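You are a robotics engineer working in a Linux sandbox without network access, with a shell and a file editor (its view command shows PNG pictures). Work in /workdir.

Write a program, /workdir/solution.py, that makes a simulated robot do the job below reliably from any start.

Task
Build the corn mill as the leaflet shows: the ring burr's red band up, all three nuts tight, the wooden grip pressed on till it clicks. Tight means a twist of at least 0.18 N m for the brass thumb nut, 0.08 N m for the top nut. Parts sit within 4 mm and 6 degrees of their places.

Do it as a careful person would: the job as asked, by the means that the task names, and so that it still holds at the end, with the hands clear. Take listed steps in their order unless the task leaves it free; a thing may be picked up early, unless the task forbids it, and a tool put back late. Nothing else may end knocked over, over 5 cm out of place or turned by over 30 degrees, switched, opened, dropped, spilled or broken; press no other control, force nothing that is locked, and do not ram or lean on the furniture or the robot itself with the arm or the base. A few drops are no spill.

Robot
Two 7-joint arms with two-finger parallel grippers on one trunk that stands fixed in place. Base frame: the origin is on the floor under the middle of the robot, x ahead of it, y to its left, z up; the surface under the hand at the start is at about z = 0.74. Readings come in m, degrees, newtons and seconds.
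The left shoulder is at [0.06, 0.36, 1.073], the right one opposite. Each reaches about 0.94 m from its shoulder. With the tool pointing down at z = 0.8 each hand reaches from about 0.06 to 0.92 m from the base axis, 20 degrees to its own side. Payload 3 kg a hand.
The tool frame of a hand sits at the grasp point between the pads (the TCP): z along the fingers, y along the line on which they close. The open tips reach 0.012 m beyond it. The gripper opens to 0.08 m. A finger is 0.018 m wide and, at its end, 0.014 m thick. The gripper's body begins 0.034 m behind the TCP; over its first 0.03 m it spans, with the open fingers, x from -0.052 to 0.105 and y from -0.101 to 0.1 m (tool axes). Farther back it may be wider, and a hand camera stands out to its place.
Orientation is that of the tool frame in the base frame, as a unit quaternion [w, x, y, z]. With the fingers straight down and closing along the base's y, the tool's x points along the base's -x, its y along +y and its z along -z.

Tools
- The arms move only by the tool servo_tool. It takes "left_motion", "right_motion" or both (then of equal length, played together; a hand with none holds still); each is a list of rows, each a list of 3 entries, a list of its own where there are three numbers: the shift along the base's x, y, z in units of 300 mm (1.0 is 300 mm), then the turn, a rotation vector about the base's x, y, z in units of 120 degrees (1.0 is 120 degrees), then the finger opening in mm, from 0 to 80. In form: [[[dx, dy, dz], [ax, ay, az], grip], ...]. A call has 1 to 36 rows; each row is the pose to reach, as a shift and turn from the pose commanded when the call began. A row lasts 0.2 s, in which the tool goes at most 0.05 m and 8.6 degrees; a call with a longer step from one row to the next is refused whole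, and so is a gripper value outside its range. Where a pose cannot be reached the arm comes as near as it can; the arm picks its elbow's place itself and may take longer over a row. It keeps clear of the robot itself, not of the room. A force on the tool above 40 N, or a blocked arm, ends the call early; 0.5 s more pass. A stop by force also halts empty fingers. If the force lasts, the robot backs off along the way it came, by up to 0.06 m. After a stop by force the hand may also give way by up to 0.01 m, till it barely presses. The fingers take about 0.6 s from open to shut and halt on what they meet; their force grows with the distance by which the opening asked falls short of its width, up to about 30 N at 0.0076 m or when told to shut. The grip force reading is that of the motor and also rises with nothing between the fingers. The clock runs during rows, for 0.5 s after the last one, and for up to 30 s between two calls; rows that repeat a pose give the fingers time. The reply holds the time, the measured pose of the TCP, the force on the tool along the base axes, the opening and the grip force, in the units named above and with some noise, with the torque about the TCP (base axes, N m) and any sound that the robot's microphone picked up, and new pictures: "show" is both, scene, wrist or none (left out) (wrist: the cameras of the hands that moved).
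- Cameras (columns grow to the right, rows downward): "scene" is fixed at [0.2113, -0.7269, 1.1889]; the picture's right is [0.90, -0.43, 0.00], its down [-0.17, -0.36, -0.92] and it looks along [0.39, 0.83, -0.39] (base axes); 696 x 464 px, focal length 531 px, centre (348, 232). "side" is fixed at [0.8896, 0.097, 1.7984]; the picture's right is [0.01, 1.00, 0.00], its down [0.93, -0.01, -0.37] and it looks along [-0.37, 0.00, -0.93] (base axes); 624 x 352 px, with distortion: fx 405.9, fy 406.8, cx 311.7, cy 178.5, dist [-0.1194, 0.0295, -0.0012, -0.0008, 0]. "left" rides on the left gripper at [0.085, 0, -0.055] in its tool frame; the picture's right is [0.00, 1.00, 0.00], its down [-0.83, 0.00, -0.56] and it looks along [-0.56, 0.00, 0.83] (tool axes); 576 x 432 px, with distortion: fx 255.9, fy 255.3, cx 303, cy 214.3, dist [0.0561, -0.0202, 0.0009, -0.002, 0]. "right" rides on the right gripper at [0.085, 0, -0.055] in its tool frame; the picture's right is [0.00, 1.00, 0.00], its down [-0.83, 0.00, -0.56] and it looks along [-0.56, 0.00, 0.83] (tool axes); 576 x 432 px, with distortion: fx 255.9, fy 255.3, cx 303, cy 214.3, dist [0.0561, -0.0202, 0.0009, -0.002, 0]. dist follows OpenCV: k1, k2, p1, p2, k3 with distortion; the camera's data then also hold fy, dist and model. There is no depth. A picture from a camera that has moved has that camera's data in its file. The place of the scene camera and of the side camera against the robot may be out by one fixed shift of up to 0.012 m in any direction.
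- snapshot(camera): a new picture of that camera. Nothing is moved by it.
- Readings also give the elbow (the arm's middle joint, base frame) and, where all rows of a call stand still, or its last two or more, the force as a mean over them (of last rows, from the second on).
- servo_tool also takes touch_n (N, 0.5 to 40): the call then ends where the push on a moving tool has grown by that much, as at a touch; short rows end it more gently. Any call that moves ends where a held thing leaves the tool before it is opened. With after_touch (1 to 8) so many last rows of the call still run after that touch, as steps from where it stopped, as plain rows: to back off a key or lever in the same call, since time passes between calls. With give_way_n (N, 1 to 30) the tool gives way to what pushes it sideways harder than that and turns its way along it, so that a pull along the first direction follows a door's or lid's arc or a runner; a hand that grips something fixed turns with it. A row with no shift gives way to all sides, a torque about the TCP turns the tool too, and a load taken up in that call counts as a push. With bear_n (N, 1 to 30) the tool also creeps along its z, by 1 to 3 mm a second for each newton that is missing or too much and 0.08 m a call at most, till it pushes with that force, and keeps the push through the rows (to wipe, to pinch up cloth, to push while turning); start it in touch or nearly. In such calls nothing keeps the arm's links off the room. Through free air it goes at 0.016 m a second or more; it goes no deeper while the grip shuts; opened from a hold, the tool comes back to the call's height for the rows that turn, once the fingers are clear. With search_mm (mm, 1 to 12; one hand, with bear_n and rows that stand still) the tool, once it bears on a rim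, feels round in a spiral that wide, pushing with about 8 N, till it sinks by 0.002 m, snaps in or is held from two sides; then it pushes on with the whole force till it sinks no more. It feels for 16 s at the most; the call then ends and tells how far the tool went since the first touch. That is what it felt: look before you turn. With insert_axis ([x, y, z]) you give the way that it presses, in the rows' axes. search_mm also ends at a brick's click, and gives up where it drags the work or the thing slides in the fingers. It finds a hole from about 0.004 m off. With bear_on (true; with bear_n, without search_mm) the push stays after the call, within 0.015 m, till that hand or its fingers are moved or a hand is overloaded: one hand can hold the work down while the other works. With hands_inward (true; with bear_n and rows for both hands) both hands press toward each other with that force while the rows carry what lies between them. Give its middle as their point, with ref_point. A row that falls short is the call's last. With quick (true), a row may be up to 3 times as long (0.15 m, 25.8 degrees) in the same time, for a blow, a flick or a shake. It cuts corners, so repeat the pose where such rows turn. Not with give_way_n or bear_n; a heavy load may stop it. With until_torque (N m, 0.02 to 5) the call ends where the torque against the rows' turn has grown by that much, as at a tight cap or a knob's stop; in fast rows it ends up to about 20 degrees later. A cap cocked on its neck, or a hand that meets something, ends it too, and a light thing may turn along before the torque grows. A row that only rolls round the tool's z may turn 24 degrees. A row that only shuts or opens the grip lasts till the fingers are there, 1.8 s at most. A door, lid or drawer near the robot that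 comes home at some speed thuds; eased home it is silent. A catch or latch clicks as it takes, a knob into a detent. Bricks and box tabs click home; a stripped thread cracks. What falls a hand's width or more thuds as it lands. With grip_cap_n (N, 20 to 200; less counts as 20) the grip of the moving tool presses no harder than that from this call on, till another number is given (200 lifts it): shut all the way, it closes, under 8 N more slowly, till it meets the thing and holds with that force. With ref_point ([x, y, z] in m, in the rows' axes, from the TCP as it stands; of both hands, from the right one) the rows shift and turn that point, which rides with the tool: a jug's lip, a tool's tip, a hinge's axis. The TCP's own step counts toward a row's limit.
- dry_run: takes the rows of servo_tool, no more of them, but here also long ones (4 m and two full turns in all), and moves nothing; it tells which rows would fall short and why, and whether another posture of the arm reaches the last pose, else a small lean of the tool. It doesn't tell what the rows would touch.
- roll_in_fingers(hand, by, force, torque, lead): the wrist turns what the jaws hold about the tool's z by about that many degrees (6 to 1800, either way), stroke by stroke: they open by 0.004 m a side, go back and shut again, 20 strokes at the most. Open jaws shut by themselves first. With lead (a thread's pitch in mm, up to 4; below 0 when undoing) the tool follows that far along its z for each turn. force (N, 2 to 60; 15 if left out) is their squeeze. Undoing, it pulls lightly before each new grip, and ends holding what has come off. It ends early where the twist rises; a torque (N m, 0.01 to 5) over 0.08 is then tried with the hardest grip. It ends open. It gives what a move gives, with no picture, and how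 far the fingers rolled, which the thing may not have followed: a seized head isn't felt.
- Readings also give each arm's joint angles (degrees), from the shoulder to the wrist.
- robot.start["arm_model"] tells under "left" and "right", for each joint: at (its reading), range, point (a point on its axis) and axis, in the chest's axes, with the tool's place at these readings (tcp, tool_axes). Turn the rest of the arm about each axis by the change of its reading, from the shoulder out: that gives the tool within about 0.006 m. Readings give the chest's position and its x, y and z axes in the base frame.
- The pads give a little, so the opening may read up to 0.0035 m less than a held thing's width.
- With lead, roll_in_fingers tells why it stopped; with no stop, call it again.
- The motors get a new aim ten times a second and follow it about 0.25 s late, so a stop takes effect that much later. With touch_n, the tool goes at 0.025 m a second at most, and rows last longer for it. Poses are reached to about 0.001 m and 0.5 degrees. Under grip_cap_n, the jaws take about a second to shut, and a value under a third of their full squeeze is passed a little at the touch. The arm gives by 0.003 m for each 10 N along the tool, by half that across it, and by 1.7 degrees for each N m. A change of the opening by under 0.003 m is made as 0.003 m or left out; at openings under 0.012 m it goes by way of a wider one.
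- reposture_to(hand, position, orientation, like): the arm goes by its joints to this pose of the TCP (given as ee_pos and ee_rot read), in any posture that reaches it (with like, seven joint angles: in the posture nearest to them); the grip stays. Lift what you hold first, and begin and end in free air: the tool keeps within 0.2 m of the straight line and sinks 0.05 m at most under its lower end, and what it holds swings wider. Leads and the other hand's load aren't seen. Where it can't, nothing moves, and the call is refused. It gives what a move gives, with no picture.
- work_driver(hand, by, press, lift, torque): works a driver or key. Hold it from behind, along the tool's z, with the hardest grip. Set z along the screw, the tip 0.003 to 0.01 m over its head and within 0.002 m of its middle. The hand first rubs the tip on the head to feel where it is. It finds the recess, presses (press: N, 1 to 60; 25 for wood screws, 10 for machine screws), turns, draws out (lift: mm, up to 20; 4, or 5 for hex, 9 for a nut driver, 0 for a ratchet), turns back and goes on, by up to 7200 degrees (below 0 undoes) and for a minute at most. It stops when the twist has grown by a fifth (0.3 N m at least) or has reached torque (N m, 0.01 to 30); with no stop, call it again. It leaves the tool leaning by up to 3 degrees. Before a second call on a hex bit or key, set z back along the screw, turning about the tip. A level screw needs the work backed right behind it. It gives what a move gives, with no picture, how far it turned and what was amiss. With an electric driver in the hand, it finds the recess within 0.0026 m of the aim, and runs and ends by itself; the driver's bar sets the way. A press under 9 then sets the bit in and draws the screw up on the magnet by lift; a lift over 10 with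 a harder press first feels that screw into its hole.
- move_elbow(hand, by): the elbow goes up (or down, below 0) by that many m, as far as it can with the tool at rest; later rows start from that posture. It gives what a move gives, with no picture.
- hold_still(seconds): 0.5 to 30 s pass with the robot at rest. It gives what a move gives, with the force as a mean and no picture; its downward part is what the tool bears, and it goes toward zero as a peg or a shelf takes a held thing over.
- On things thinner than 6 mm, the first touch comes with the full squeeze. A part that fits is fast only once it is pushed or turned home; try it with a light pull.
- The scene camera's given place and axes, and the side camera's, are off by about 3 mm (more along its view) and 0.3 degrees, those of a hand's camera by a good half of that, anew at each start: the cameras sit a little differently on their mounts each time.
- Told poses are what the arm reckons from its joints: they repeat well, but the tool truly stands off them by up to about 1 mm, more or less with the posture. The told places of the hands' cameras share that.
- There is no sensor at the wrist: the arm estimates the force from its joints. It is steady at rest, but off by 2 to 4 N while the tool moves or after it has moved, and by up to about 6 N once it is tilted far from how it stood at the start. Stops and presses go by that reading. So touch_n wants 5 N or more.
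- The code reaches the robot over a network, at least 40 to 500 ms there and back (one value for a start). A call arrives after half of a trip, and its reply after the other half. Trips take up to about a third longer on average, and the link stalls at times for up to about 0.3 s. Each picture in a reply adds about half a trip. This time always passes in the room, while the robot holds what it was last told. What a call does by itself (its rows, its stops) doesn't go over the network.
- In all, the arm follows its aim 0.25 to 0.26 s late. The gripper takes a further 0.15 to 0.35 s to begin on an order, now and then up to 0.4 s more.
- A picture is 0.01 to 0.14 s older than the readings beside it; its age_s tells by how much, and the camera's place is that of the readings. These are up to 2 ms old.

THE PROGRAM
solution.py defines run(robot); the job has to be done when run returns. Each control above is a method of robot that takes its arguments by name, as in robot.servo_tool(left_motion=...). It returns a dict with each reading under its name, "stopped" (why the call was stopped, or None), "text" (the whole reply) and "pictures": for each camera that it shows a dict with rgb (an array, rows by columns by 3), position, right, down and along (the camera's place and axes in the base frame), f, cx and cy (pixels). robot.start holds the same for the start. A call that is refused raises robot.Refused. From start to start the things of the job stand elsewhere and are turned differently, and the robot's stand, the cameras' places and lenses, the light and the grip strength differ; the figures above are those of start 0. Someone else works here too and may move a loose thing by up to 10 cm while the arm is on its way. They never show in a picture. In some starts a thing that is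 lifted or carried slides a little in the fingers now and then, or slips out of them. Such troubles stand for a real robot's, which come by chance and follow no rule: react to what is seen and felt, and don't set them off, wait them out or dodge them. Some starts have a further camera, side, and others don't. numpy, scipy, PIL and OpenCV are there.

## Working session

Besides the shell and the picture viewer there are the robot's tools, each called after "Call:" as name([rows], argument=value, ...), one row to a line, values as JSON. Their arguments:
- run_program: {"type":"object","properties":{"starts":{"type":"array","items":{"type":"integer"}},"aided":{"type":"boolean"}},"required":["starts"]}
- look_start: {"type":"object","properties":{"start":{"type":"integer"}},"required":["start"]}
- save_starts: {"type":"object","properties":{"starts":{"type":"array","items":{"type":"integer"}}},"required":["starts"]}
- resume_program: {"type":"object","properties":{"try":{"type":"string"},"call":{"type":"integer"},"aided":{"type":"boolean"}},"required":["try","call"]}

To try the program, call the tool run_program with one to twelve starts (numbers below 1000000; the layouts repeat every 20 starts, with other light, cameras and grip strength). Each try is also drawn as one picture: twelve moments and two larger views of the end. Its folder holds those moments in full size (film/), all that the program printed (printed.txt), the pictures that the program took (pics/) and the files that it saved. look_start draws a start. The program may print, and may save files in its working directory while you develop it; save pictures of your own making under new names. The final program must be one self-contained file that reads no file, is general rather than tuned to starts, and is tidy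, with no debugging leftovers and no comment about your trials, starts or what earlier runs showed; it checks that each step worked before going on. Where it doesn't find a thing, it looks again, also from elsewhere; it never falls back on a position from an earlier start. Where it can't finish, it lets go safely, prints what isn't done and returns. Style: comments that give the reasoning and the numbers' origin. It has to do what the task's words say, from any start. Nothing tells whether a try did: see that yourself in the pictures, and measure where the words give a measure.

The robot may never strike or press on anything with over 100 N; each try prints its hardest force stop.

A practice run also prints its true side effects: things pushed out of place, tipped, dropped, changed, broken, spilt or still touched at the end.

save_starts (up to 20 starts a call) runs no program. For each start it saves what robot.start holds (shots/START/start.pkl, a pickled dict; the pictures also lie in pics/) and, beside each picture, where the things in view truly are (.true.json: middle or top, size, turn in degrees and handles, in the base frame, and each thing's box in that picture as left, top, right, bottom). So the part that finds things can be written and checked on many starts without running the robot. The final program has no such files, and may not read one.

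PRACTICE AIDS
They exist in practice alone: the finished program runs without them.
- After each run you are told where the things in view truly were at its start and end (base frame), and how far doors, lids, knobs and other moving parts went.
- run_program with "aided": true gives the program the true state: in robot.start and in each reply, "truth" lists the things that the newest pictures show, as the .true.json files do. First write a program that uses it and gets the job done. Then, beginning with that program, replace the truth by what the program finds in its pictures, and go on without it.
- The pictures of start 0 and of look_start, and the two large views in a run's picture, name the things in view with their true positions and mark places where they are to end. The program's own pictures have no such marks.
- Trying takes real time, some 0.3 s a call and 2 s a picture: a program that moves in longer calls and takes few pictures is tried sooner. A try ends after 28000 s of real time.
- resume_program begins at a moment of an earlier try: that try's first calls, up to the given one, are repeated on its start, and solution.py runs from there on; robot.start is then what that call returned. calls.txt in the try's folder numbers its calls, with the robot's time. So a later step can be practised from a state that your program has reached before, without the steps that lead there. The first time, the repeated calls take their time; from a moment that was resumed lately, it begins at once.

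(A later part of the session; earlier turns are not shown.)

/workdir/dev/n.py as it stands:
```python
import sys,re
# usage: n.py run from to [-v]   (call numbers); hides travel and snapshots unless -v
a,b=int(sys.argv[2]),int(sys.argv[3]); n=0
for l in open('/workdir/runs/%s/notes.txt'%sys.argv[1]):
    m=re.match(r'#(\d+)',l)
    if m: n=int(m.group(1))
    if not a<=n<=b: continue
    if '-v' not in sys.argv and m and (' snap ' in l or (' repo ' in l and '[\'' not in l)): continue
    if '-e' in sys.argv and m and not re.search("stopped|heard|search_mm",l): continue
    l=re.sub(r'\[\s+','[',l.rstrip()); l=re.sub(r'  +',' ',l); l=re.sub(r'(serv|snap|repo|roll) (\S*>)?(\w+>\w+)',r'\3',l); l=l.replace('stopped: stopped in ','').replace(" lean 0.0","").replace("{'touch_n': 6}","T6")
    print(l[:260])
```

```bash
cd /workdir && python dev/n.py 022_start306 165 215 | cut -c1-200 | head -60; echo; python dev/n.py 022_start306 410 428 -v | cut -c1-420; echo;  python dev/n.py 022_start302 428 445 -v | cut -c1-420
```

```text
 measure_mill mill body [435.5 -62.7 740.5] yaw -88.0 ERR[0.4 -1.0 0.5] dyaw -0.0 sup (0.8s)
 measure_pin spindle [-0.0 0.0 50.0] yaw 0.0 lean 0.7 ERR[0.6 -0.7 0.4] dyaw -1.0 trueyaw -87.0 sup 0.56/67 (0.1s)
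 measure_rise hopper [0.2 -0.1 86.6] yaw 0.0 lean 0.3 ERR[-0.2 -0.5 0.0] sup 0.84/388 (0.1s)
==== STEP 8 fit the bridge at call 165 cpu 63
 PLAN bridge right hold 3 cost 0.2
#166 t325 surround>set_grip r p[9.5 46.0 213.0] yaw 166 lean 40 F[3.7 1.1 0.4] w14.4
 confirm bridge [158.7 51.0 -0.5] yaw 96.0 ERR[0.4 -1.1 0.0] dyaw -0.0 sup 0.94/329 (0.3s)
#171 t333 surround>advance r p[158.5 51.3 48.4] yaw -174 lean 0 F[2.3 -0.2 0.3] w14.4 T6
 confirm bridge [158.6 51.2 -0.5] yaw 96.0 ERR[0.3 -0.9 -0.0] dyaw -0.1 sup 0.89/399 (0.3s)
#174 t337 surround>advance r p[157.7 51.4 23.7] yaw -174 lean 0 F[1.2 0.1 1.9] w14.4 T6 ['stopped in row 6 (right hand): TOUCH']
#175 t338 pinch>surround r p[158.9 51.7 23.5] yaw -174 lean 0 F[0.1 -1.8 9.9] w13.8
#176 t339 pinch>set_grip r p[159.1 51.9 23.5] yaw -175 lean 0 F[1.9 1.5 3.1] w8.0 ['stops so far: 1, the hardest at 40 N', 'stopped in row 1 (right hand): the force on the tool passed its limit at 40 
PRINT Trouble: the right arm was row 1 (right hand): the force on the tool passed its limit at 40 N (the readings are from after the stop); the commanded pose is now the measured one.
#177 t340 recover>set_grip r p[159.0 51.8 23.5] yaw -175 lean 0 F[2.3 1.1 1.7] w22.1 ['stops so far: 1, the hardest at 40 N']
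#178 t349 serv recover r p[158.8 51.3 214.6] yaw -175 lean 0 F[3.1 -0.5 0.4] w21.8 {'touch_n': 15} ['stops so far: 1, the hardest at 40 N']
 PLAN bridge left hold 3 cost 0.8
#179 t354 surround>set_grip l p[-766.8 -109.0 409.5] yaw 133 lean 0 F[1.3 0.7 -0.1] w15.7 ['stops so far: 1, the hardest at 40 N']
#180 t358 travel>reposture r p[632.5 -158.2 409.8] yaw 43 lean 0 F[1.2 -1.0 1.3] w21.8 q[-52 -26 -2 133 -1 73 -9] ['stops so far: 1, the hardest at 40 N']
#181 t362 travel>reposture l p[-384.9 219.5 310.1] yaw -28 lean 19 F[-0.7 0.0 0.5] w15.7 q[-18 14 28 105 -23 74 -98] ['stops so far: 1, the hardest at 40 N']
#182 t365 travel>reposture l p[158.7 51.2 251.2] yaw -174 lean 0 F[-1.1 0.0 0.7] w15.7 q[14 52 60 76 -45 76 -188] ['stops so far: 1, the hardest at 40 N']
#183 t366 travel>reposture l p[159.1 50.7 81.4] yaw -174 lean 0 F[0.7 -1.3 0.9] w15.7 q[16 65 54 79 -55 63 -183] ['stops so far: 1, the hardest at 40 N']
 confirm bridge [158.7 56.3 -0.5] yaw 95.3 ERR[0.4 0.2 -0.0] dyaw 0.2 sup 0.88/328 (0.3s)
#186 t370 surround>advance l p[158.6 56.3 49.3] yaw -175 lean 0 F[1.6 -1.3 1.7] w15.7 T6 ['stops so far: 1, the hardest at 40 N']
 confirm bridge [158.9 56.3 -0.5] yaw 95.5 ERR[0.5 0.3 -0.0] dyaw 0.5 sup 0.82/394 (0.3s)
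#189 t374 surround>advance l p[159.6 56.0 23.4] yaw -175 lean 0 F[0.6 -1.4 5.3] w15.7 T6 ['stops so far: 1, the hardest at 40 N']
#190 t375 pinch>surround l p[159.7 56.3 23.4] yaw -175 lean 0 F[1.1 -2.8 9.9] w15.4 ['stops so far: 1, the hardest at 40 N']
#191 t376 pinch>set_grip l p[160.0 56.0 24.4] yaw -175 lean 0 F[-0.3 -1.5 0.6] w13.1 ['stops so far: 2, the hardest at 40 N', 'stopped in row 1 (left hand): the force on the tool passed its limit at 4
PRINT Trouble: the left arm was row 1 (left hand): the force on the tool passed its limit at 40 N (the readings are from after the stop); the commanded pose is now the measured one.
#192 t378 recover>set_grip l p[159.9 56.2 23.6] yaw -175 lean 0 F[-0.1 -0.5 0.7] w26.9 ['stops so far: 2, the hardest at 40 N']
#193 t386 serv recover l p[159.9 56.5 214.3] yaw -175 lean 0 F[0.3 -0.2 -1.5] w26.9 {'touch_n': 15} ['stops so far: 2, the hardest at 40 N']
 PLAN bridge right hold 6 cost 2.1
#194 t395 surround>set_grip r p[632.2 -157.4 409.7] yaw 43 lean 0 F[2.8 -0.6 2.3] w13.8 ['stops so far: 2, the hardest at 40 N']
#195 t398 travel>reposture l p[-392.1 224.2 296.6] yaw -28 lean 18 F[0.3 -0.6 -0.8] w26.9 q[-18 15 28 105 -24 73 -98] ['stops so far: 2, the hardest at 40 N']
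#196 t401 travel>reposture l p[-766.8 -109.5 409.6] yaw 133 lean 0 F[-0.5 -0.1 -0.1] w26.9 q[-53 -26 -2 133 -1 73 -9] ['stops so far: 2, the hardest at 40 N']
#197 t404 travel>reposture r p[452.3 81.4 253.4] yaw 115 lean 2 F[2.5 0.1 1.9] w13.8 q[-16 -3 -2 134 3 49 -47] ['stops so far: 2, the hardest at 40 N']
#198 t406 travel>reposture r p[153.2 106.0 80.6] yaw -175 lean 0 F[2.8 1.5 2.5] w13.8 q[23 20 -6 135 4 25 -84] ['stops so far: 2, the hardest at 40 N']
 confirm bridge [159.7 56.1 -0.5] yaw 95.5 ERR[0.3 -0.9 0.0] dyaw 0.5 sup 0.94/333 (0.5s)
#201 t410 surround>advance r p[155.3 106.0 49.0] yaw -175 lean 0 F[1.5 1.3 1.8] w13.8 T6 ['stops so far: 2, the hardest at 40 N']
 confirm bridge [159.7 56.2 -0.5] yaw 95.5 ERR[0.2 -0.9 0.0] dyaw 0.5 sup 0.91/379 (0.5s)
#204 t414 surround>advance r p[154.7 106.4 23.5] yaw -175 lean 0 F[3.0 0.7 2.6] w13.8 T6 ['stops so far: 2, the hardest at 40 N', 'stopped in row 6 (right hand): TOUCH']
#205 t415 pinch>surround r p[155.3 106.2 23.6] yaw -174 lean 0 F[1.7 1.3 8.0] w13.8 ['stops so far: 2, the hardest at 40 N']
#206 t417 pinch>set_grip r p[155.1 106.3 23.5] yaw -174 lean 0 F[2.6 1.6 6.1] w0.0 ['stops so far: 2, the hardest at 40 N']
#207 t418 set_aside>slide r p[175.0 107.7 23.4] yaw -174 lean 0 F[-1.4 0.3 8.2] w0.0 ['stops so far: 2, the hardest at 40 N']
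#208 t420 slide>set_grip r p[175.5 107.7 23.5] yaw -174 lean 0 F[1.7 1.9 1.4] w14.1 ['stops so far: 2, the hardest at 40 N']
#209 t422 set_aside>slide r p[175.9 107.3 80.7] yaw -174 lean 0 F[3.8 0.8 1.1] w14.1 ['stops so far: 2, the hardest at 40 N']
 confirm bridge [175.4 63.9 -0.5] yaw 94.9 ERR[0.7 -0.6 0.0] dyaw -0.1 sup 0.94/321 (0.3s)
 PLAN bridge right hold 1 cost 4.7
#212 t426 surround>set_grip r p[175.7 107.5 80.6] yaw -174 lean 0 F[3.7 0.7 1.1] w35.8 ['stops so far: 2, the hardest at 40 N']
#213 t429 travel>reposture r p[172.8 95.7 74.0] yaw 95 lean 0 F[2.0 -1.2 0.9] w35.8 q[13 19 2 138 -2 23 9] ['stops so far: 2, the hardest at 40 N']
 confirm bridge [174.9 63.7 -0.5] yaw 94.9 ERR[0.2 -0.8 0.0] dyaw -0.1 sup 0.74/237 (0.4s)

#410 t1062 travel>reposture r p[319.6 30.6 420.2] yaw 25 lean 9 F[1.1 -0.1 0.9] w23.4 q[-55 -41 41 135 31 72 34] ['stops so far: 2, the hardest at 40 N']
#411 t1064 travel>reposture r p[631.2 -176.1 410.2] yaw 41 lean 0 F[1.4 -0.2 3.6] w23.4 q[-52 -26 -2 133 -1 73 -9] ['stops so far: 2, the hardest at 40 N']
#412 t1067 travel>reposture l p[-346.2 148.1 397.9] yaw 73 lean 0 F[0.3 0.3 1.6] w38.7 q[6 -10 1 120 0 70 -6] ['stops so far: 2, the hardest at 40 N']
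#413 t1070 travel>reposture l p[-8.2 127.5 271.3] yaw 42 lean 1 F[1.2 -1.6 1.0] w38.7 q[36 20 4 101 -3 59 -4] ['stops so far: 2, the hardest at 40 N']
REFUSED reposture_to left stack>fetch>take>pinch>surround>start>travel>reposture it found no way there; nothing moved
#414 t1071 travel>reposture l p[146.8 17.4 181.1] yaw 26 lean 1 F[1.1 -0.2 1.4] w38.7 q[50 34 5 92 -5 54 -2] ['stops so far: 2, the hardest at 40 N']
REFUSED reposture_to left stack>fetch>take>pinch>surround>start>travel>reposture it found no way there; nothing moved
#415 t1073 travel>reposture l p[207.1 -59.5 131.8] yaw 19 lean 1 F[-0.8 -0.6 0.6] w38.7 q[58 42 6 87 -6 52 -2] ['stops so far: 2, the hardest at 40 N']
REFUSED reposture_to left stack>fetch>take>pinch>surround>start>travel>reposture it found no way there; nothing moved
PRINT Trouble: the left arm can't go there.
#416 t1078 serv recover l p[208.2 -60.2 215.0] yaw 19 lean 0 F[-0.0 -0.3 -0.4] w38.7 {'touch_n': 15} ['stops so far: 2, the hardest at 40 N']
 PLAN top nut left hold 0 cost 2.1
#417 t1082 surround>set_grip l p[208.2 -60.1 215.0] yaw 19 lean 0 F[0.1 -0.2 -0.4] w38.7 ['stops so far: 2, the hardest at 40 N']
REFUSED reposture_to left stack>fetch>take>pinch>surround>start>travel>reposture it found no way there; nothing moved
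#418 t1084 travel>reposture l p[236.0 -102.7 148.2] yaw 23 lean 0 F[0.3 -0.2 0.7] w38.7 q[61 42 7 84 -6 54 6] ['stops so far: 2, the hardest at 40 N']
REFUSED reposture_to left stack>fetch>take>pinch>surround>start>travel>reposture it found no way there; nothing moved
REFUSED reposture_to left stack>fetch>take>pinch>surround>start>travel>reposture it found no way there; nothing moved
PRINT Trouble: the left arm can't go there.
#419 t1088 serv recover l p[235.8 -102.8 215.2] yaw 23 lean 0 F[1.0 -1.1 0.7] w38.7 {'touch_n': 15} ['stops so far: 2, the hardest at 40 N']
 PLAN top nut left hold 0 cost 4.1
#420 t1092 surround>set_grip l p[235.6 -102.9 214.7] yaw 23 lean 0 F[1.0 -0.9 1.0] w38.7 ['stops so far: 2, the hardest at 40 N']
REFUSED reposture_to left stack>fetch>take>pinch>surround>start>travel>reposture it found no way there; nothing moved
REFUSED reposture_to left stack>fetch>take>pinch>surround>start>travel>reposture it found no way there; nothing moved
#421 t1094 travel>reposture l p[243.8 -114.7 180.8] yaw 24 lean 0 F[1.0 -0.5 0.8] w38.7 q[62 41 7 81 -5 59 8] ['stops so far: 2, the hardest at 40 N']
REFUSED reposture_to left stack>fetch>take>pinch>surround>start>travel>reposture it found no way there; nothing moved
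PRINT Trouble: the left arm can't go there.
#422 t1097 serv recover l p[243.0 -114.3 214.2] yaw 24 lean 0 F[-0.0 -0.7 -0.4] w38.7 {'touch_n': 15} ['stops so far: 2, the hardest at 40 N']
 PLAN top nut right hold 0 cost 5.1
#423 t1102 surround>set_grip r p[630.6 -175.9 409.7] yaw 41 lean 0 F[-0.0 -0.2 2.5] w38.4 ['stops so far: 2, the hardest at 40 N']
#424 t1104 travel>reposture l p[-336.6 232.9 356.8] yaw 77 lean 2 F[-0.0 -0.3 1.8] w38.7 q[7 6 0 107 -2 67 -1] ['stops so far: 2, the hardest at 40 N']
#425 t1107 travel>reposture l p[-766.0 -84.9 410.3] yaw 131 lean 0 F[0.1 -0.4 0.9] w38.7 q[-52 -26 -2 133 -1 72 -9] ['stops so far: 2, the hardest at 40 N']
#426 t1110 travel>reposture r p[453.9 86.8 248.0] yaw -29 lean 39 F[0.6 -3.3 1.7] w38.4 q[-36 -6 19 144 72 26 29] ['stops so far: 2, the hardest at 40 N']
#427 t1113 travel>reposture r p[253.1 -149.6 79.6] yaw -109 lean 0 F[1.4 -1.3 2.8] w38.4 q[-30 14 50 155 146 -19 66] ['stops so far: 2, the hardest at 40 N']

#428 t1032 check_seat>look l p[31.5 -0.4 228.6] yaw -0 lean 0 F[1.4 -2.2 -1.0] w23.5 ['taken']
 measure_mill mill body [427.1 -9.3 739.5] yaw -92.0 ERR[-1.4 -0.4 -0.5] dyaw -0.0 sup (1.2s)
 measure_pin spindle [0.0 -0.0 50.0] yaw -0.0 lean 0.1 ERR[-1.6 -0.1 -0.5] dyaw 5.0 trueyaw -127.0 sup 0.58/30 (0.1s)
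 measure_rise crank [-0.3 -0.3 171.6] yaw -0.1 lean 2.9 ERR[-2.4 0.3 2.1]!! dyaw -0.1 trueyaw -92.0 sup 0.51/196 0.44/194 0.19/219 0.13/234 (0.5s)
==== STEP 15 put the top nut on at call 428 cpu 151
 PLAN top nut left hold 0 cost 0.1
#429 t1039 surround>set_grip l p[32.1 -0.3 228.7] yaw -0 lean 0 F[1.3 -2.1 -1.0] w39.3 ['stops so far: 1, the hardest at 40 N']
#430 t1041 travel>reposture l p[167.5 -43.9 216.0] yaw 1 lean 0 F[0.7 -0.3 0.1] w39.3 q[52 20 8 109 -4 51 -29] ['stops so far: 1, the hardest at 40 N']
REFUSED reposture_to left stack>fetch>take>pinch>surround>start>travel>reposture it found no way there; nothing moved
#431 t1042 travel>reposture l p[228.5 -81.3 151.8] yaw 1 lean 0 F[0.2 -2.2 -0.9] w39.3 q[57 31 9 102 -6 47 -22] ['stops so far: 1, the hardest at 40 N']
REFUSED reposture_to left stack>fetch>take>pinch>surround>start>travel>reposture it found no way there; nothing moved
#432 t1043 travel>reposture l p[256.0 -105.5 117.0] yaw 2 lean 0 F[0.6 0.0 0.3] w39.3 q[60 37 9 99 -8 45 -18] ['stops so far: 1, the hardest at 40 N']
REFUSED reposture_to left stack>fetch>take>pinch>surround>start>travel>reposture it found no way there; nothing moved
PRINT Trouble: the left arm can't go there.
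#433 t1048 serv recover l p[255.3 -105.7 214.6] yaw 2 lean 0 F[1.2 -0.1 -1.7] w39.3 {'touch_n': 15} ['stops so far: 1, the hardest at 40 N']
 PLAN top nut left hold 0 cost 2.1
#434 t1052 surround>set_grip l p[255.3 -105.8 214.8] yaw 2 lean 0 F[1.2 -0.2 -1.6] w39.3 ['stops so far: 1, the hardest at 40 N']
REFUSED reposture_to left stack>fetch>take>pinch>surround>start>travel>reposture it found no way there; nothing moved
REFUSED reposture_to left stack>fetch>take>pinch>surround>start>travel>reposture it found no way there; nothing moved
#435 t1053 travel>reposture l p[264.5 -111.0 181.2] yaw 6 lean 0 F[1.8 -1.9 0.2] w39.3 q[60 32 10 96 -7 53 -14] ['stops so far: 1, the hardest at 40 N']
REFUSED reposture_to left stack>fetch>take>pinch>surround>start>travel>reposture it found no way there; nothing moved
PRINT Trouble: the left arm can't go there.
#436 t1055 serv recover l p[264.1 -111.6 216.1] yaw 6 lean 0 F[1.6 -0.4 -3.0] w39.3 {'touch_n': 15} ['stops so far: 1, the hardest at 40 N']
 PLAN top nut left hold 0 cost 4.1
#437 t1059 surround>set_grip l p[264.2 -111.6 216.0] yaw 6 lean 0 F[1.7 -0.3 -3.1] w39.3 ['stops so far: 1, the hardest at 40 N']
REFUSED reposture_to left stack>fetch>take>pinch>surround>start>travel>reposture it found no way there; nothing moved
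REFUSED reposture_to left stack>fetch>take>pinch>surround>start>travel>reposture it found no way there; nothing moved
REFUSED reposture_to left stack>fetch>take>pinch>surround>start>travel>reposture it found no way there; nothing moved
PRINT Trouble: the left arm can't go there.
 PLAN top nut right hold 0 cost 5.5
#438 t1065 surround>set_grip r p[694.7 -102.7 410.2] yaw 47 lean 0 F[1.8 -2.0 -3.2] w39.1 ['stops so far: 1, the hardest at 40 N']
#439 t1067 travel>reposture l p[-309.7 177.7 345.4] yaw 71 lean 3 F[1.6 0.9 -0.7] w39.3 q[7 2 1 114 -3 64 -12] ['stops so far: 1, the hardest at 40 N']
#440 t1070 travel>reposture l p[-704.3 -152.2 410.6] yaw 137 lean 0 F[2.3 0.7 -0.5] w39.3 q[-52 -26 -2 133 -1 73 -9] ['stops so far: 1, the hardest at 40 N']
#441 t1073 travel>reposture r p[553.6 116.7 247.1] yaw -145 lean 39 F[-0.3 -4.7 -1.6] w39.1 q[2 -6 -25 145 -74 27 -84] ['stops so far: 1, the hardest at 40 N']
#442 t1075 travel>reposture r p[278.4 -133.2 79.4] yaw 47 lean 0 F[1.3 0.7 -2.4] w39.1 q[57 12 -47 156 -149 -18 -154] ['stops so far: 1, the hardest at 40 N']
#444 t1076 surround>look r p[278.3 -133.1 79.6] yaw 47 lean 0 F[1.5 0.6 -2.3] w39.1 ['taken']
 confirm top nut [280.9 -133.7 0.5] yaw 47.0 ERR[0.4 0.7 0.0] trueyaw 64.0 sup 0.72/100 (0.4s)
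 confirm grip [228.8 -34.0 0.5] yaw 92.0 ERR[-0.1 0.1 0.0] sup 0.72/113 (0.1s)
#445 t1079 surround>advance r p[282.0 -133.7 46.9] yaw 47 lean 0 F[-1.2 -1.3 -1.6] w39.1 T6 ['stops so far: 1, the hardest at 40 N']
```

```bash
cd /workdir && ls -la . src dev && wc -l src/*.py
```

```text
.:
total 188
drwxr-xr-x 11 agent agent   4096 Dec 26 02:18 .
drwxr-xr-x 22 root  root    4096 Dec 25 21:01 ..
drwxr-xr-x  2 agent agent   4096 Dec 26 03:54 __pycache__
-rw-r--r--  1 agent agent  23990 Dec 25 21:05 all_true.txt
drwxr-xr-x  2 agent agent   4096 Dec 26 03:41 dev
-rw-r--r--  1 agent agent   1513 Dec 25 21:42 notes.txt
drwxr-xr-x  2 agent agent   4096 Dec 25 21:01 pics
drwxr-xr-x  2 agent agent   4096 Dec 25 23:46 proto
drwxr-xr-x 61 agent agent   4096 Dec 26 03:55 runs
drwxr-xr-x 22 agent agent   4096 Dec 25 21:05 shots
-rw-r--r--  1 agent agent 112685 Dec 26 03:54 solution.py
drwxr-xr-x  2 agent agent   4096 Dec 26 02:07 src
drwxr-xr-x  3 agent agent   4096 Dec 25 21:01 start0
drwxr-xr-x  2 agent agent   4096 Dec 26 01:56 v

dev:
total 340
drwxr-xr-x  2 agent agent   4096 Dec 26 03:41 .
drwxr-xr-x 11 agent agent   4096 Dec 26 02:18 ..
-rw-r--r--  1 agent agent   2598 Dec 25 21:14 base.py
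-rw-r--r--  1 agent agent 137252 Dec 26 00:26 bodyfits.pkl
-rwxr-xr-x  1 agent agent    153 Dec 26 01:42 build.sh
-rw-r--r--  1 agent agent   1562 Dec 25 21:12 cam.py
-rw-r--r--  1 agent agent    904 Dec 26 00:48 collect.py
-rw-r--r--  1 agent agent   3057 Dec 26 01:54 cover.py
-rw-r--r--  1 agent agent   3091 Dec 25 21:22 exp.py
-rw-r--r--  1 agent agent   8488 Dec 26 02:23 hooks.py
-rw-r--r--  1 agent agent   2069 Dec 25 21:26 kin.py
-rw-r--r--  1 agent agent  39752 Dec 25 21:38 layouts.pkl
-rw-r--r--  1 agent agent   2438 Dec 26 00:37 lib.py
-rw-r--r--  1 agent agent    362 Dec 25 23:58 logs.py
-rw-r--r--  1 agent agent   6153 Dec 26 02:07 mock.py
-rw-r--r--  1 agent agent    740 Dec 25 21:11 mont.py
-rw-r--r--  1 agent agent   3586 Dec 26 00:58 mounts.pkl
-rw-r--r--  1 agent agent    711 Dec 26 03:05 n.py
-rw-r--r--  1 agent agent    600 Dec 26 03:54 nut.py
-rw-r--r--  1 agent agent    694 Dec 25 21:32 pad.py
-rw-r--r--  1 agent agent   1564 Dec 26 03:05 re2.py
-rw-r--r--  1 agent agent   4068 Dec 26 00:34 refine.py
-rw-r--r--  1 agent agent   1356 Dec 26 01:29 replay.py
-rw-r--r--  1 agent agent     20 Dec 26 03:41 resume.txt
-rw-r--r--  1 agent agent    471 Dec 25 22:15 short.py
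-rw-r--r--  1 agent agent   2850 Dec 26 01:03 surveys.py
-rw-r--r--  1 agent agent   1172 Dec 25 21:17 t1.py
-rw-r--r--  1 agent agent    562 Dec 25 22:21 t10.py
-rw-r--r--  1 agent agent    802 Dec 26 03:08 t11.py
-rw-r--r--  1 agent agent    901 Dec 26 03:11 t12.py
-rw-r--r--  1 agent agent   1181 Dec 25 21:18 t2.py
-rw-r--r--  1 agent agent    777 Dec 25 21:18 t3.py
-rw-r--r--  1 agent agent    649 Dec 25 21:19 t4.py
-rw-r--r--  1 agent agent    562 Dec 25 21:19 t5.py
-rw-r--r--  1 agent agent    834 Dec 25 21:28 t6.py
-rw-r--r--  1 agent agent    689 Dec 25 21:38 t7.py
-rw-r--r--  1 agent agent    671 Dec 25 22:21 t8.py
-rw-r--r--  1 agent agent    527 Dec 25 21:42 t9.py
-rw-r--r--  1 agent agent   1473 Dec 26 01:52 top.py
-rw-r--r--  1 agent agent   1603 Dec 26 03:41 x.py

src:
total 128
drwxr-xr-x  2 agent agent  4096 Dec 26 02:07 .
drwxr-xr-x 11 agent agent  4096 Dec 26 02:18 ..
-rw-r--r--  1 agent agent  3059 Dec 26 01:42 a_geometry.py
-rw-r--r--  1 agent agent 13160 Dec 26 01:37 b_shapes.py
-rw-r--r--  1 agent agent 11175 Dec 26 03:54 c_arms.py
-rw-r--r--  1 agent agent 13198 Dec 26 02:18 d_planner.py
-rw-r--r--  1 agent agent 12436 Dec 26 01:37 e_fit.py
-rw-r--r--  1 agent agent 15460 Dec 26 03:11 f_eyes.py
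-rw-r--r--  1 agent agent 14195 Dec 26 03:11 g_porter.py
-rw-r--r--  1 agent agent 21514 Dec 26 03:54 h_job.py
   108 src/a_geometry.py
   254 src/b_shapes.py
   226 src/c_arms.py
   265 src/d_planner.py
   230 src/e_fit.py
   267 src/f_eyes.py
   278 src/g_porter.py
   418 src/h_job.py
  2046 total
```

```bash
cd /workdir && cat src/a_geometry.py src/b_shapes.py
```

```text
"""Build the corn mill of the leaflet with a two-armed robot."""
import math
import re
from collections import Counter
from contextlib import suppress
from dataclasses import dataclass
from functools import cached_property, lru_cache, partial
from itertools import pairwise, product

import cv2
import numpy as np
from scipy import ndimage
from scipy.sparse.csgraph import dijkstra
from scipy.spatial.transform import Rotation

MM = 0.001
TABLE = 0.74  # height of the work top
UP = np.array([0.0, 0.0, 1.0])


# ---------------------------------------------------------------- poses (4 x 4 matrices, metres)

def turn(axis, degrees):
    """A pure rotation about one of the axes "x", "y", "z"."""
    pose = np.eye(4)
    pose[:3, :3] = Rotation.from_euler(axis, degrees, degrees=True).as_matrix()
    return pose


def shift(x=0.0, y=0.0, z=0.0):
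    """A pure translation, given in mm like all sizes of the parts."""
    pose = np.eye(4)
    pose[:3, 3] = np.array([x, y, z]) * MM
    return pose


def moved(pose, offset):
    """The pose, shifted along the base's axes."""
    result = pose.copy()
    result[:3, 3] += offset
    return result


def raised(pose, mm):
    return moved(pose, UP * mm * MM)


def spun(pose, degrees, centre):
    """The pose, turned about the vertical through a point."""
    return moved(turn("z", degrees) @ moved(pose, -centre), centre)


def on_table(x, y, yaw=0.0):
    return moved(turn("z", yaw), [x, y, TABLE])


def inverse(pose):
    result = np.eye(4)
    result[:3, :3] = pose[:3, :3].T
    result[:3, 3] = -pose[:3, :3].T @ pose[:3, 3]
    return result


def apply(pose, points):
    return points @ pose[:3, :3].T + pose[:3, 3]


def yaw_of(pose):
    return math.degrees(math.atan2(pose[1, 0], pose[0, 0]))


def lean_of(pose):
    """Degrees between the pose's z and the vertical."""
    return math.degrees(math.acos(np.clip(pose[2, 2], -1, 1)))


def wrap(degrees, period=360.0):
    return (degrees + period / 2) % period - period / 2


def rotation_between(start, end):
    """Rotation vector (degrees, base axes) that turns one pose's axes into the other's."""
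    return Rotation.from_matrix(end[:3, :3] @ start[:3, :3].T).as_rotvec(degrees=True)


def gap(a, b):
    return float(np.linalg.norm(a[:3, 3] - b[:3, 3]))


def unit(vectors):
    return vectors / np.maximum(np.linalg.norm(vectors, axis=-1, keepdims=True), 1e-12)


def across(direction):
    """Two unit vectors at right angles to a direction and to each other."""
    return np.linalg.svd(direction[None])[2][1:]


def hand_down(yaw=0.0, tilt=0.0):
    """Fingers down; at yaw 0 the camera is on the robot's side. A positive tilt lifts the camera over the fingers."""
    return turn("z", yaw) @ turn("y", tilt + 180)


def between(start, end, share):
    """The pose that lies that share of the straight way from one pose to another."""
    pose = moved(start, share * (end[:3, 3] - start[:3, 3]))
    pose[:3, :3] = Rotation.from_rotvec(share * rotation_between(start, end), degrees=True).as_matrix() @ start[:3, :3]
    return pose
# ---------------------------------------------------------------- solids
# Each solid gives its signed distance (for clearances and for what hides what) and its edges as seen from an eye.

def line(start, end, step):
    """Points along a straight edge, with their tangents."""
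    start, end = np.asarray(start, float), np.asarray(end, float)
    count = max(1, round(np.linalg.norm(end - start) / step))
    share = (np.arange(count)[:, None] + 0.5) / count
    return np.c_[start + share * (end - start), np.tile(unit(end - start), (count, 1))]


class Box:
    def __init__(self, x, y, z):
        self.low, self.high = np.array([x, y, z], float).T * MM
        self.centre, self.half = (self.low + self.high) / 2, (self.high - self.low) / 2

    def distance(self, points):
        over = np.abs(points - self.centre) - self.half
        return np.linalg.norm(np.maximum(over, 0), axis=-1) + np.minimum(over.max(-1), 0)

    def edges(self, eye, step):
        return np.vstack([line(*(self.centre + self.half * np.roll([end, a, b], axis) for end in (-1, 1)), step)
                          for axis, a, b in product(range(3), (-1, 1), (-1, 1))])


class Lathe:
    """A turned solid. Its closed profile of (radius, height) points runs up the outside and down the inside."""

    def __init__(self, profile):
        self.profile = np.array(profile, float) * MM
        reach, heights = self.profile[:, 0].max(), self.profile[:, 1]
        self.low, self.high = np.array([[-reach, -reach, heights.min()], [reach, reach, heights.max()]])
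        sides = np.stack([self.profile, np.roll(self.profile, -1, 0)], 1)
        self.sides = sides[sides[:, :, 0].max(1) > 0]

    def distance(self, points):
        r, z = np.hypot(points[..., 0], points[..., 1])[..., None], points[..., 2:]
        (r0, z0), (dr, dz) = self.sides[:, 0].T, (self.sides[:, 1] - self.sides[:, 0]).T
        share = np.clip(((r - r0) * dr + (z - z0) * dz) / (dr * dr + dz * dz), 0, 1)
        nearest = np.sqrt(((r - r0 - share * dr) ** 2 + (z - z0 - share * dz) ** 2).min(-1))
        crossed = ((z0 > z) != (z0 + dz > z)) & (r < r0 + (z - z0) * dr / np.where(dz == 0, 1, dz))
        return np.where(crossed.sum(-1) % 2, -nearest, nearest)

    def edges(self, eye, step):
        found = []
        for r, z in self.profile[self.profile[:, 0] > 0]:
            a = np.linspace(0, 2 * np.pi, max(8, round(2 * np.pi * r / step)), endpoint=False)
            found.append(np.c_[r * np.cos(a), r * np.sin(a), z + 0 * a, -np.sin(a), np.cos(a), 0 * a])
        for (r0, z0), (r1, z1) in self.sides[self.sides[:, 1, 1] - self.sides[:, 0, 1] > 1.5 * MM]:
            # The two lines along which the line of sight grazes this band of the outside.
            cosine = (r0 + (r1 - r0) / (z1 - z0) * (eye[2] - z0)) / max(np.hypot(eye[0], eye[1]), 1e-6)
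            for sign in (-1, 1) if abs(cosine) < 1 else ():
                a = math.atan2(eye[1], eye[0]) + sign * math.acos(cosine)
                c, s = math.cos(a), math.sin(a)
                found.append(line([r0 * c, r0 * s, z0], [r1 * c, r1 * s, z1], step))
        return np.vstack(found)


class Hexagon:
    """An upright six-sided prism with two flats across x."""

    def __init__(self, across_flats, bottom, top):
        self.half, self.bottom, self.top = across_flats / 2 * MM, bottom * MM, top * MM
        angles = np.radians([0, 60, 120])
        self.normals = np.array([np.cos(angles), np.sin(angles)])
        reach = self.half / math.cos(math.pi / 6)
        self.low, self.high = np.array([[-self.half, -reach, self.bottom], [self.half, reach, self.top]])

    def distance(self, points):
        sideways = np.abs(points[..., :2] @ self.normals).max(-1) - self.half
        return np.maximum(sideways, np.maximum(self.bottom - points[..., 2], points[..., 2] - self.top))

    def edges(self, eye, step):
        angles = np.radians(np.arange(30, 391, 60))
        corners = np.c_[np.cos(angles), np.sin(angles)] * self.high[1]
        return np.vstack([line([*a, z], [*b, z], step) for a, b in pairwise(corners) for z in (self.bottom, self.top)]
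                         + [line([*a, self.bottom], [*a, self.top], step) for a in corners[1:]])


class Placed:
    """A solid, put at a pose."""

    def __init__(self, solid, pose):
        self.solid, self.pose, self.back = solid, pose, inverse(pose)
        corners = apply(pose, corners_of(solid))
        self.low, self.high = corners.min(0), corners.max(0)

    def distance(self, points):
        return self.solid.distance(apply(self.back, points))

    def edges(self, eye, step):
        found = self.solid.edges(apply(self.back, eye), step)
        return np.c_[apply(self.pose, found[:, :3]), found[:, 3:] @ self.pose[:3, :3].T]


class Lines:
    """Bare straight edges, which hide nothing."""

    def __init__(self, ends):
        self.ends = np.array(ends, float) * MM
        self.middle = self.ends.mean((0, 1))

    def edges(self, eye, step):
        return np.vstack([line(start, end, step) for start, end in self.ends])

    @staticmethod
    def hides(points, eye, margin):
        return np.zeros(len(points), bool)


def corners_of(solid):
    return np.array(list(product(*zip(solid.low, solid.high))))


def rod(radius, bottom, top, x=0):
    solid = Lathe([(0, bottom), (radius, bottom), (radius, top), (0, top)])
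    return Placed(solid, shift(x)) if x else solid


class Shape:
    """Solids, less holes, plus solids that stand in the holes."""

    def __init__(self, solids, holes=(), inserts=()):
        self.solids, self.holes, self.inserts = list(solids), list(holes), list(inserts)
        self.low = np.min([s.low for s in self.solids], 0)
        self.high = np.max([s.high for s in self.solids], 0)
        self.middle = (self.low + self.high) / 2
        self.radius = float(np.linalg.norm(self.high - self.low) / 2)

    def distance(self, points):
        result = np.min([s.distance(points) for s in self.solids], 0)
        for hole in self.holes:
            # The 0.3 mm keep a hole that ends flush with a face from leaving a skin there.
            result = np.maximum(result, 0.3 * MM - hole.distance(points))
        for insert in self.inserts:
            result = np.minimum(result, insert.distance(points))
        return result

    def seams(self, eye, step):
        found = np.vstack([s.edges(eye, step) for s in self.solids + self.holes + self.inserts])
        return found[np.abs(self.distance(found[:, :3])) < 0.4 * MM]

    def edges(self, eye, step):
        """The seams that show in a picture: where the surface bends by some 20 degrees, or the sight grazes it."""
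        found = self.seams(eye, step)
        points, tangents = found[:, :3], found[:, 3:]
        side = unit(np.cross(tangents, eye - points))
        depth = np.cross(side, tangents)
        here, *around = self.distance(points + 0.5 * MM * np.array([0 * side, side, -side, depth, -depth]))
        rises = (np.array(around) - here) / (0.5 * MM)
        return found[(np.abs(rises.sum(0)) > 0.4) | (rises[2:].min(0) > -0.1)]

    @cached_property
    def outline(self):
        """Points on the seams. Two shapes that collide have such points of one inside the other."""
        points = np.vstack([self.seams(eye, 6 * MM)[:, :3] for eye in np.eye(3)])
        return np.unique(points.round(4), axis=0)

    @cached_property
    def hulls(self):
        return [solid.edges(np.ones(3), 8 * MM)[:, :3] for solid in self.solids]

    @cached_property
    def inside(self):
        """Points within the shape: wherever they show in a picture, it has the shape's colour."""
        step = max(2.5 * MM, self.radius / 16)
        points = np.vstack([list(product(*map(np.arange, solid.low + 1.5 * MM, solid.high, [step] * 3)))
                            for solid in self.solids])
        return points[self.distance(points) < -1.2 * MM]

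    def nearest(self, points, far):
        """The least distance of the points from the shape, up to `far`."""
        points = points[((points > self.low - far) & (points < self.high + far)).all(1)]
        return min(far, self.distance(points).min()) if len(points) else far

    def hides(self, points, eye, margin):
        """Which rays to the eye come within `margin` of the shape. Each is walked in steps as long as it is free."""
        way = unit(eye - points)
        with np.errstate(divide="ignore", invalid="ignore"):
            a, b = (self.low - margin - points) / way, (self.high + margin - points) / way
        walked = np.maximum(np.nanmax(np.minimum(a, b), 1), 1.2 * MM)
        leaves = np.minimum(np.nanmin(np.maximum(a, b), 1), np.linalg.norm(eye - points, axis=1))
        hidden = np.zeros(len(points), bool)
        for count in range(24):
            going = np.flatnonzero((walked < leaves) & ~hidden)
            if not len(going):
                break
            free = self.distance(points[going] + way[going] * walked[going, None])
            hidden[going] = free < margin
            walked[going] += np.maximum(free - margin, (1 + 0.25 * count) * MM)
        return hidden


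# ---------------------------------------------------------------- the kit
# Sizes in mm, measured in close pictures. Each part's origin is at the bottom of its main axis. The body's x runs
# along its two posts and its drawer opening faces -y.

BODY = Shape(
    [Box((-88, 88), (-115, 70), (0, 12)), Box((-76, 76), (-58, 58), (14, 85))],
    [Lathe([(0, 47), (22.25, 47), (22.25, 67), (27.75, 67), (27.75, 85), (0, 85)]), Box((-31, 31), (-58, 45), (14, 47))],
    [Lathe([(5.25, 50), (9, 50), (9, 64), (5.25, 64)])])
POST = Shape([Lathe([(0, 0), (9, 0), (9, 3), (6, 3), (6, 53), (2.85, 53), (2.85, 76), (0, 76)])])
POST_X = 64  # the two posts stand on the body, this far from the spindle
DRAWER = Shape(
    [Box((-27.6, 27.6), (0, 98), (0, 30.3)), Box((-35.6, 35.6), (-11.5, 0), (0, 36)),
     Placed(Lathe([(0, 11.5), (4, 11.5), (4, 22), (9.7, 22), (9.7, 31.5), (0, 31.5)]), shift(z=18.5) @ turn("x", 90))],
    [Box((-23.8, 23.8), (4, 94), (4, 30.3))])
PEG_BLOCK = Shape([Box((-30, 30), (-30, 30), (0, 20.7))])
SPINDLE = Shape([Lathe([(0, 0), (4, 0), (4, 15), (8, 15), (8, 17.5), (4, 17.5), (4, 130), (2.85, 130), (2.85, 143),
                        (0, 143)])])
CONE = Shape([Lathe([(0, 0), (17.6, 0), (17.6, 2), (11, 15), (11, 29), (0, 29)])], [Hexagon(10, 0, 29)])
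RING = Shape([Lathe([(21, 0), (27.2, 0), (27.2, 26), (26, 28), (21, 28), (17, 11.5)])])
HOPPER = Shape([Lathe([(28, 0), (31.7, 0), (31.7, 12), (26, 12), (49, 36), (49, 51), (45.8, 51), (45.8, 35.7),
                       (21.5, 9.5), (28, 9.5)])])
BRIDGE = Shape([Box((-78, 78), (-11, 11), (0, 12))],
               [rod(4.75, 0, 12), rod(3.9, 0, 12, -POST_X), rod(3.9, 0, 12, POST_X)])
THUMB_NUT = Shape([Lathe([(3.4, 0), (8.3, 0), (8.3, 4.5), (12.6, 4.5), (12, 14.8), (3.4, 14.8)])])
SPACER = Shape([Lathe([(4.5, 0), (9.5, 0), (9.5, 20), (5.5, 20), (4.5, 19)])])
CRANK_ARM = 78  # from the crank's hexagon to its peg
PEG = Shape([rod(3, 10, 21.3)])
CRANK = Shape([rod(12, 0, 10), Box((0, CRANK_ARM), (-7.8, 7.8), (0, 10)), rod(11, 0, 10, CRANK_ARM),
               Placed(*PEG.solids, shift(CRANK_ARM))], [Hexagon(7.75, 0, 10)])
TOP_NUT = Shape([Lathe([(3, 0.8), (12.7, 0.8), (13, 13.5), (11, 17.7), (0, 20), (0, 14), (3, 14)])])
GRIP = Shape([Lathe([(3, 0), (10.5, 0), (12.2, 7), (13.7, 16), (14, 22), (13.1, 27.5), (11, 31), (0, 33), (0, 14),
                     (3, 14)])])
# The leaflet's board leans back by 25 degrees from its foot edge, on a stand.
LEAFLET = Shape([Placed(Box((-210, 210), (0, 3), (0, 293)), turn("x", -25)), Box((-195, 195), (100, 193), (0, 180))])
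WALL = Shape([Box((0, 100), (-900, 900), (0, 900))])


@lru_cache(maxsize=None)
def finger_shape(opening):
    """Both fingers in the tool's axes, at an opening in whole mm. Behind its pad each finger slants outward."""
    return Shape(Box((-half, half), sorted([side * (opening / 2 + near), side * (opening / 2 + far)]), z)
                 for side in (-1, 1)
                 for half, near, far, z in ((9, 0, 14.5, (-6.5, 12)), (9, 9, 19.5, (-12, -6.5)),
                                            (9.5, 12, 23, (-18, -12)), (10.5, 13, 27, (-34, -18))))


def pad_edges(opening):
    """The four edges of each black finger tip that the hand's own camera sees sharply."""
    edges = [((9.05, 2.5, 9.2), (9.05, 9, 9.2)), ((-8.25, 2.5, -5.9), (-8.25, 7.5, -5.9)),
             ((9.15, 9.35, 8), (9.15, 9.35, -4.5)), ((6.75, 7.95, -6.25), (-6.25, 7.95, -6.25))]
    return Lines([[(x, side * (opening / 2 + y), z) for x, y, z in edge] for edge in edges for side in (-1, 1)])


@lru_cache(maxsize=None)
def hand_shape(opening):
    return Shape([Box((-19.5, 19.5), (-103, 103), (-105, -34)), Box((-32, 32), (-45, 45), (-110, -66)),  # palm
                  Box((-52, -28), (-17, 17), (-80, -44)),  # the block on its back
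                  Box((75, 110), (-13, 13), (-82, -48)),  # the camera and its stalk
                  Placed(rod(6, 0, 54), shift(30, 0, -95) @ turn("y", 68)),
                  Box((-30, 30), (-90, 90), (-150, -110)), rod(46, -250, -110),  # wrist
                  *finger_shape(opening).solids])
```

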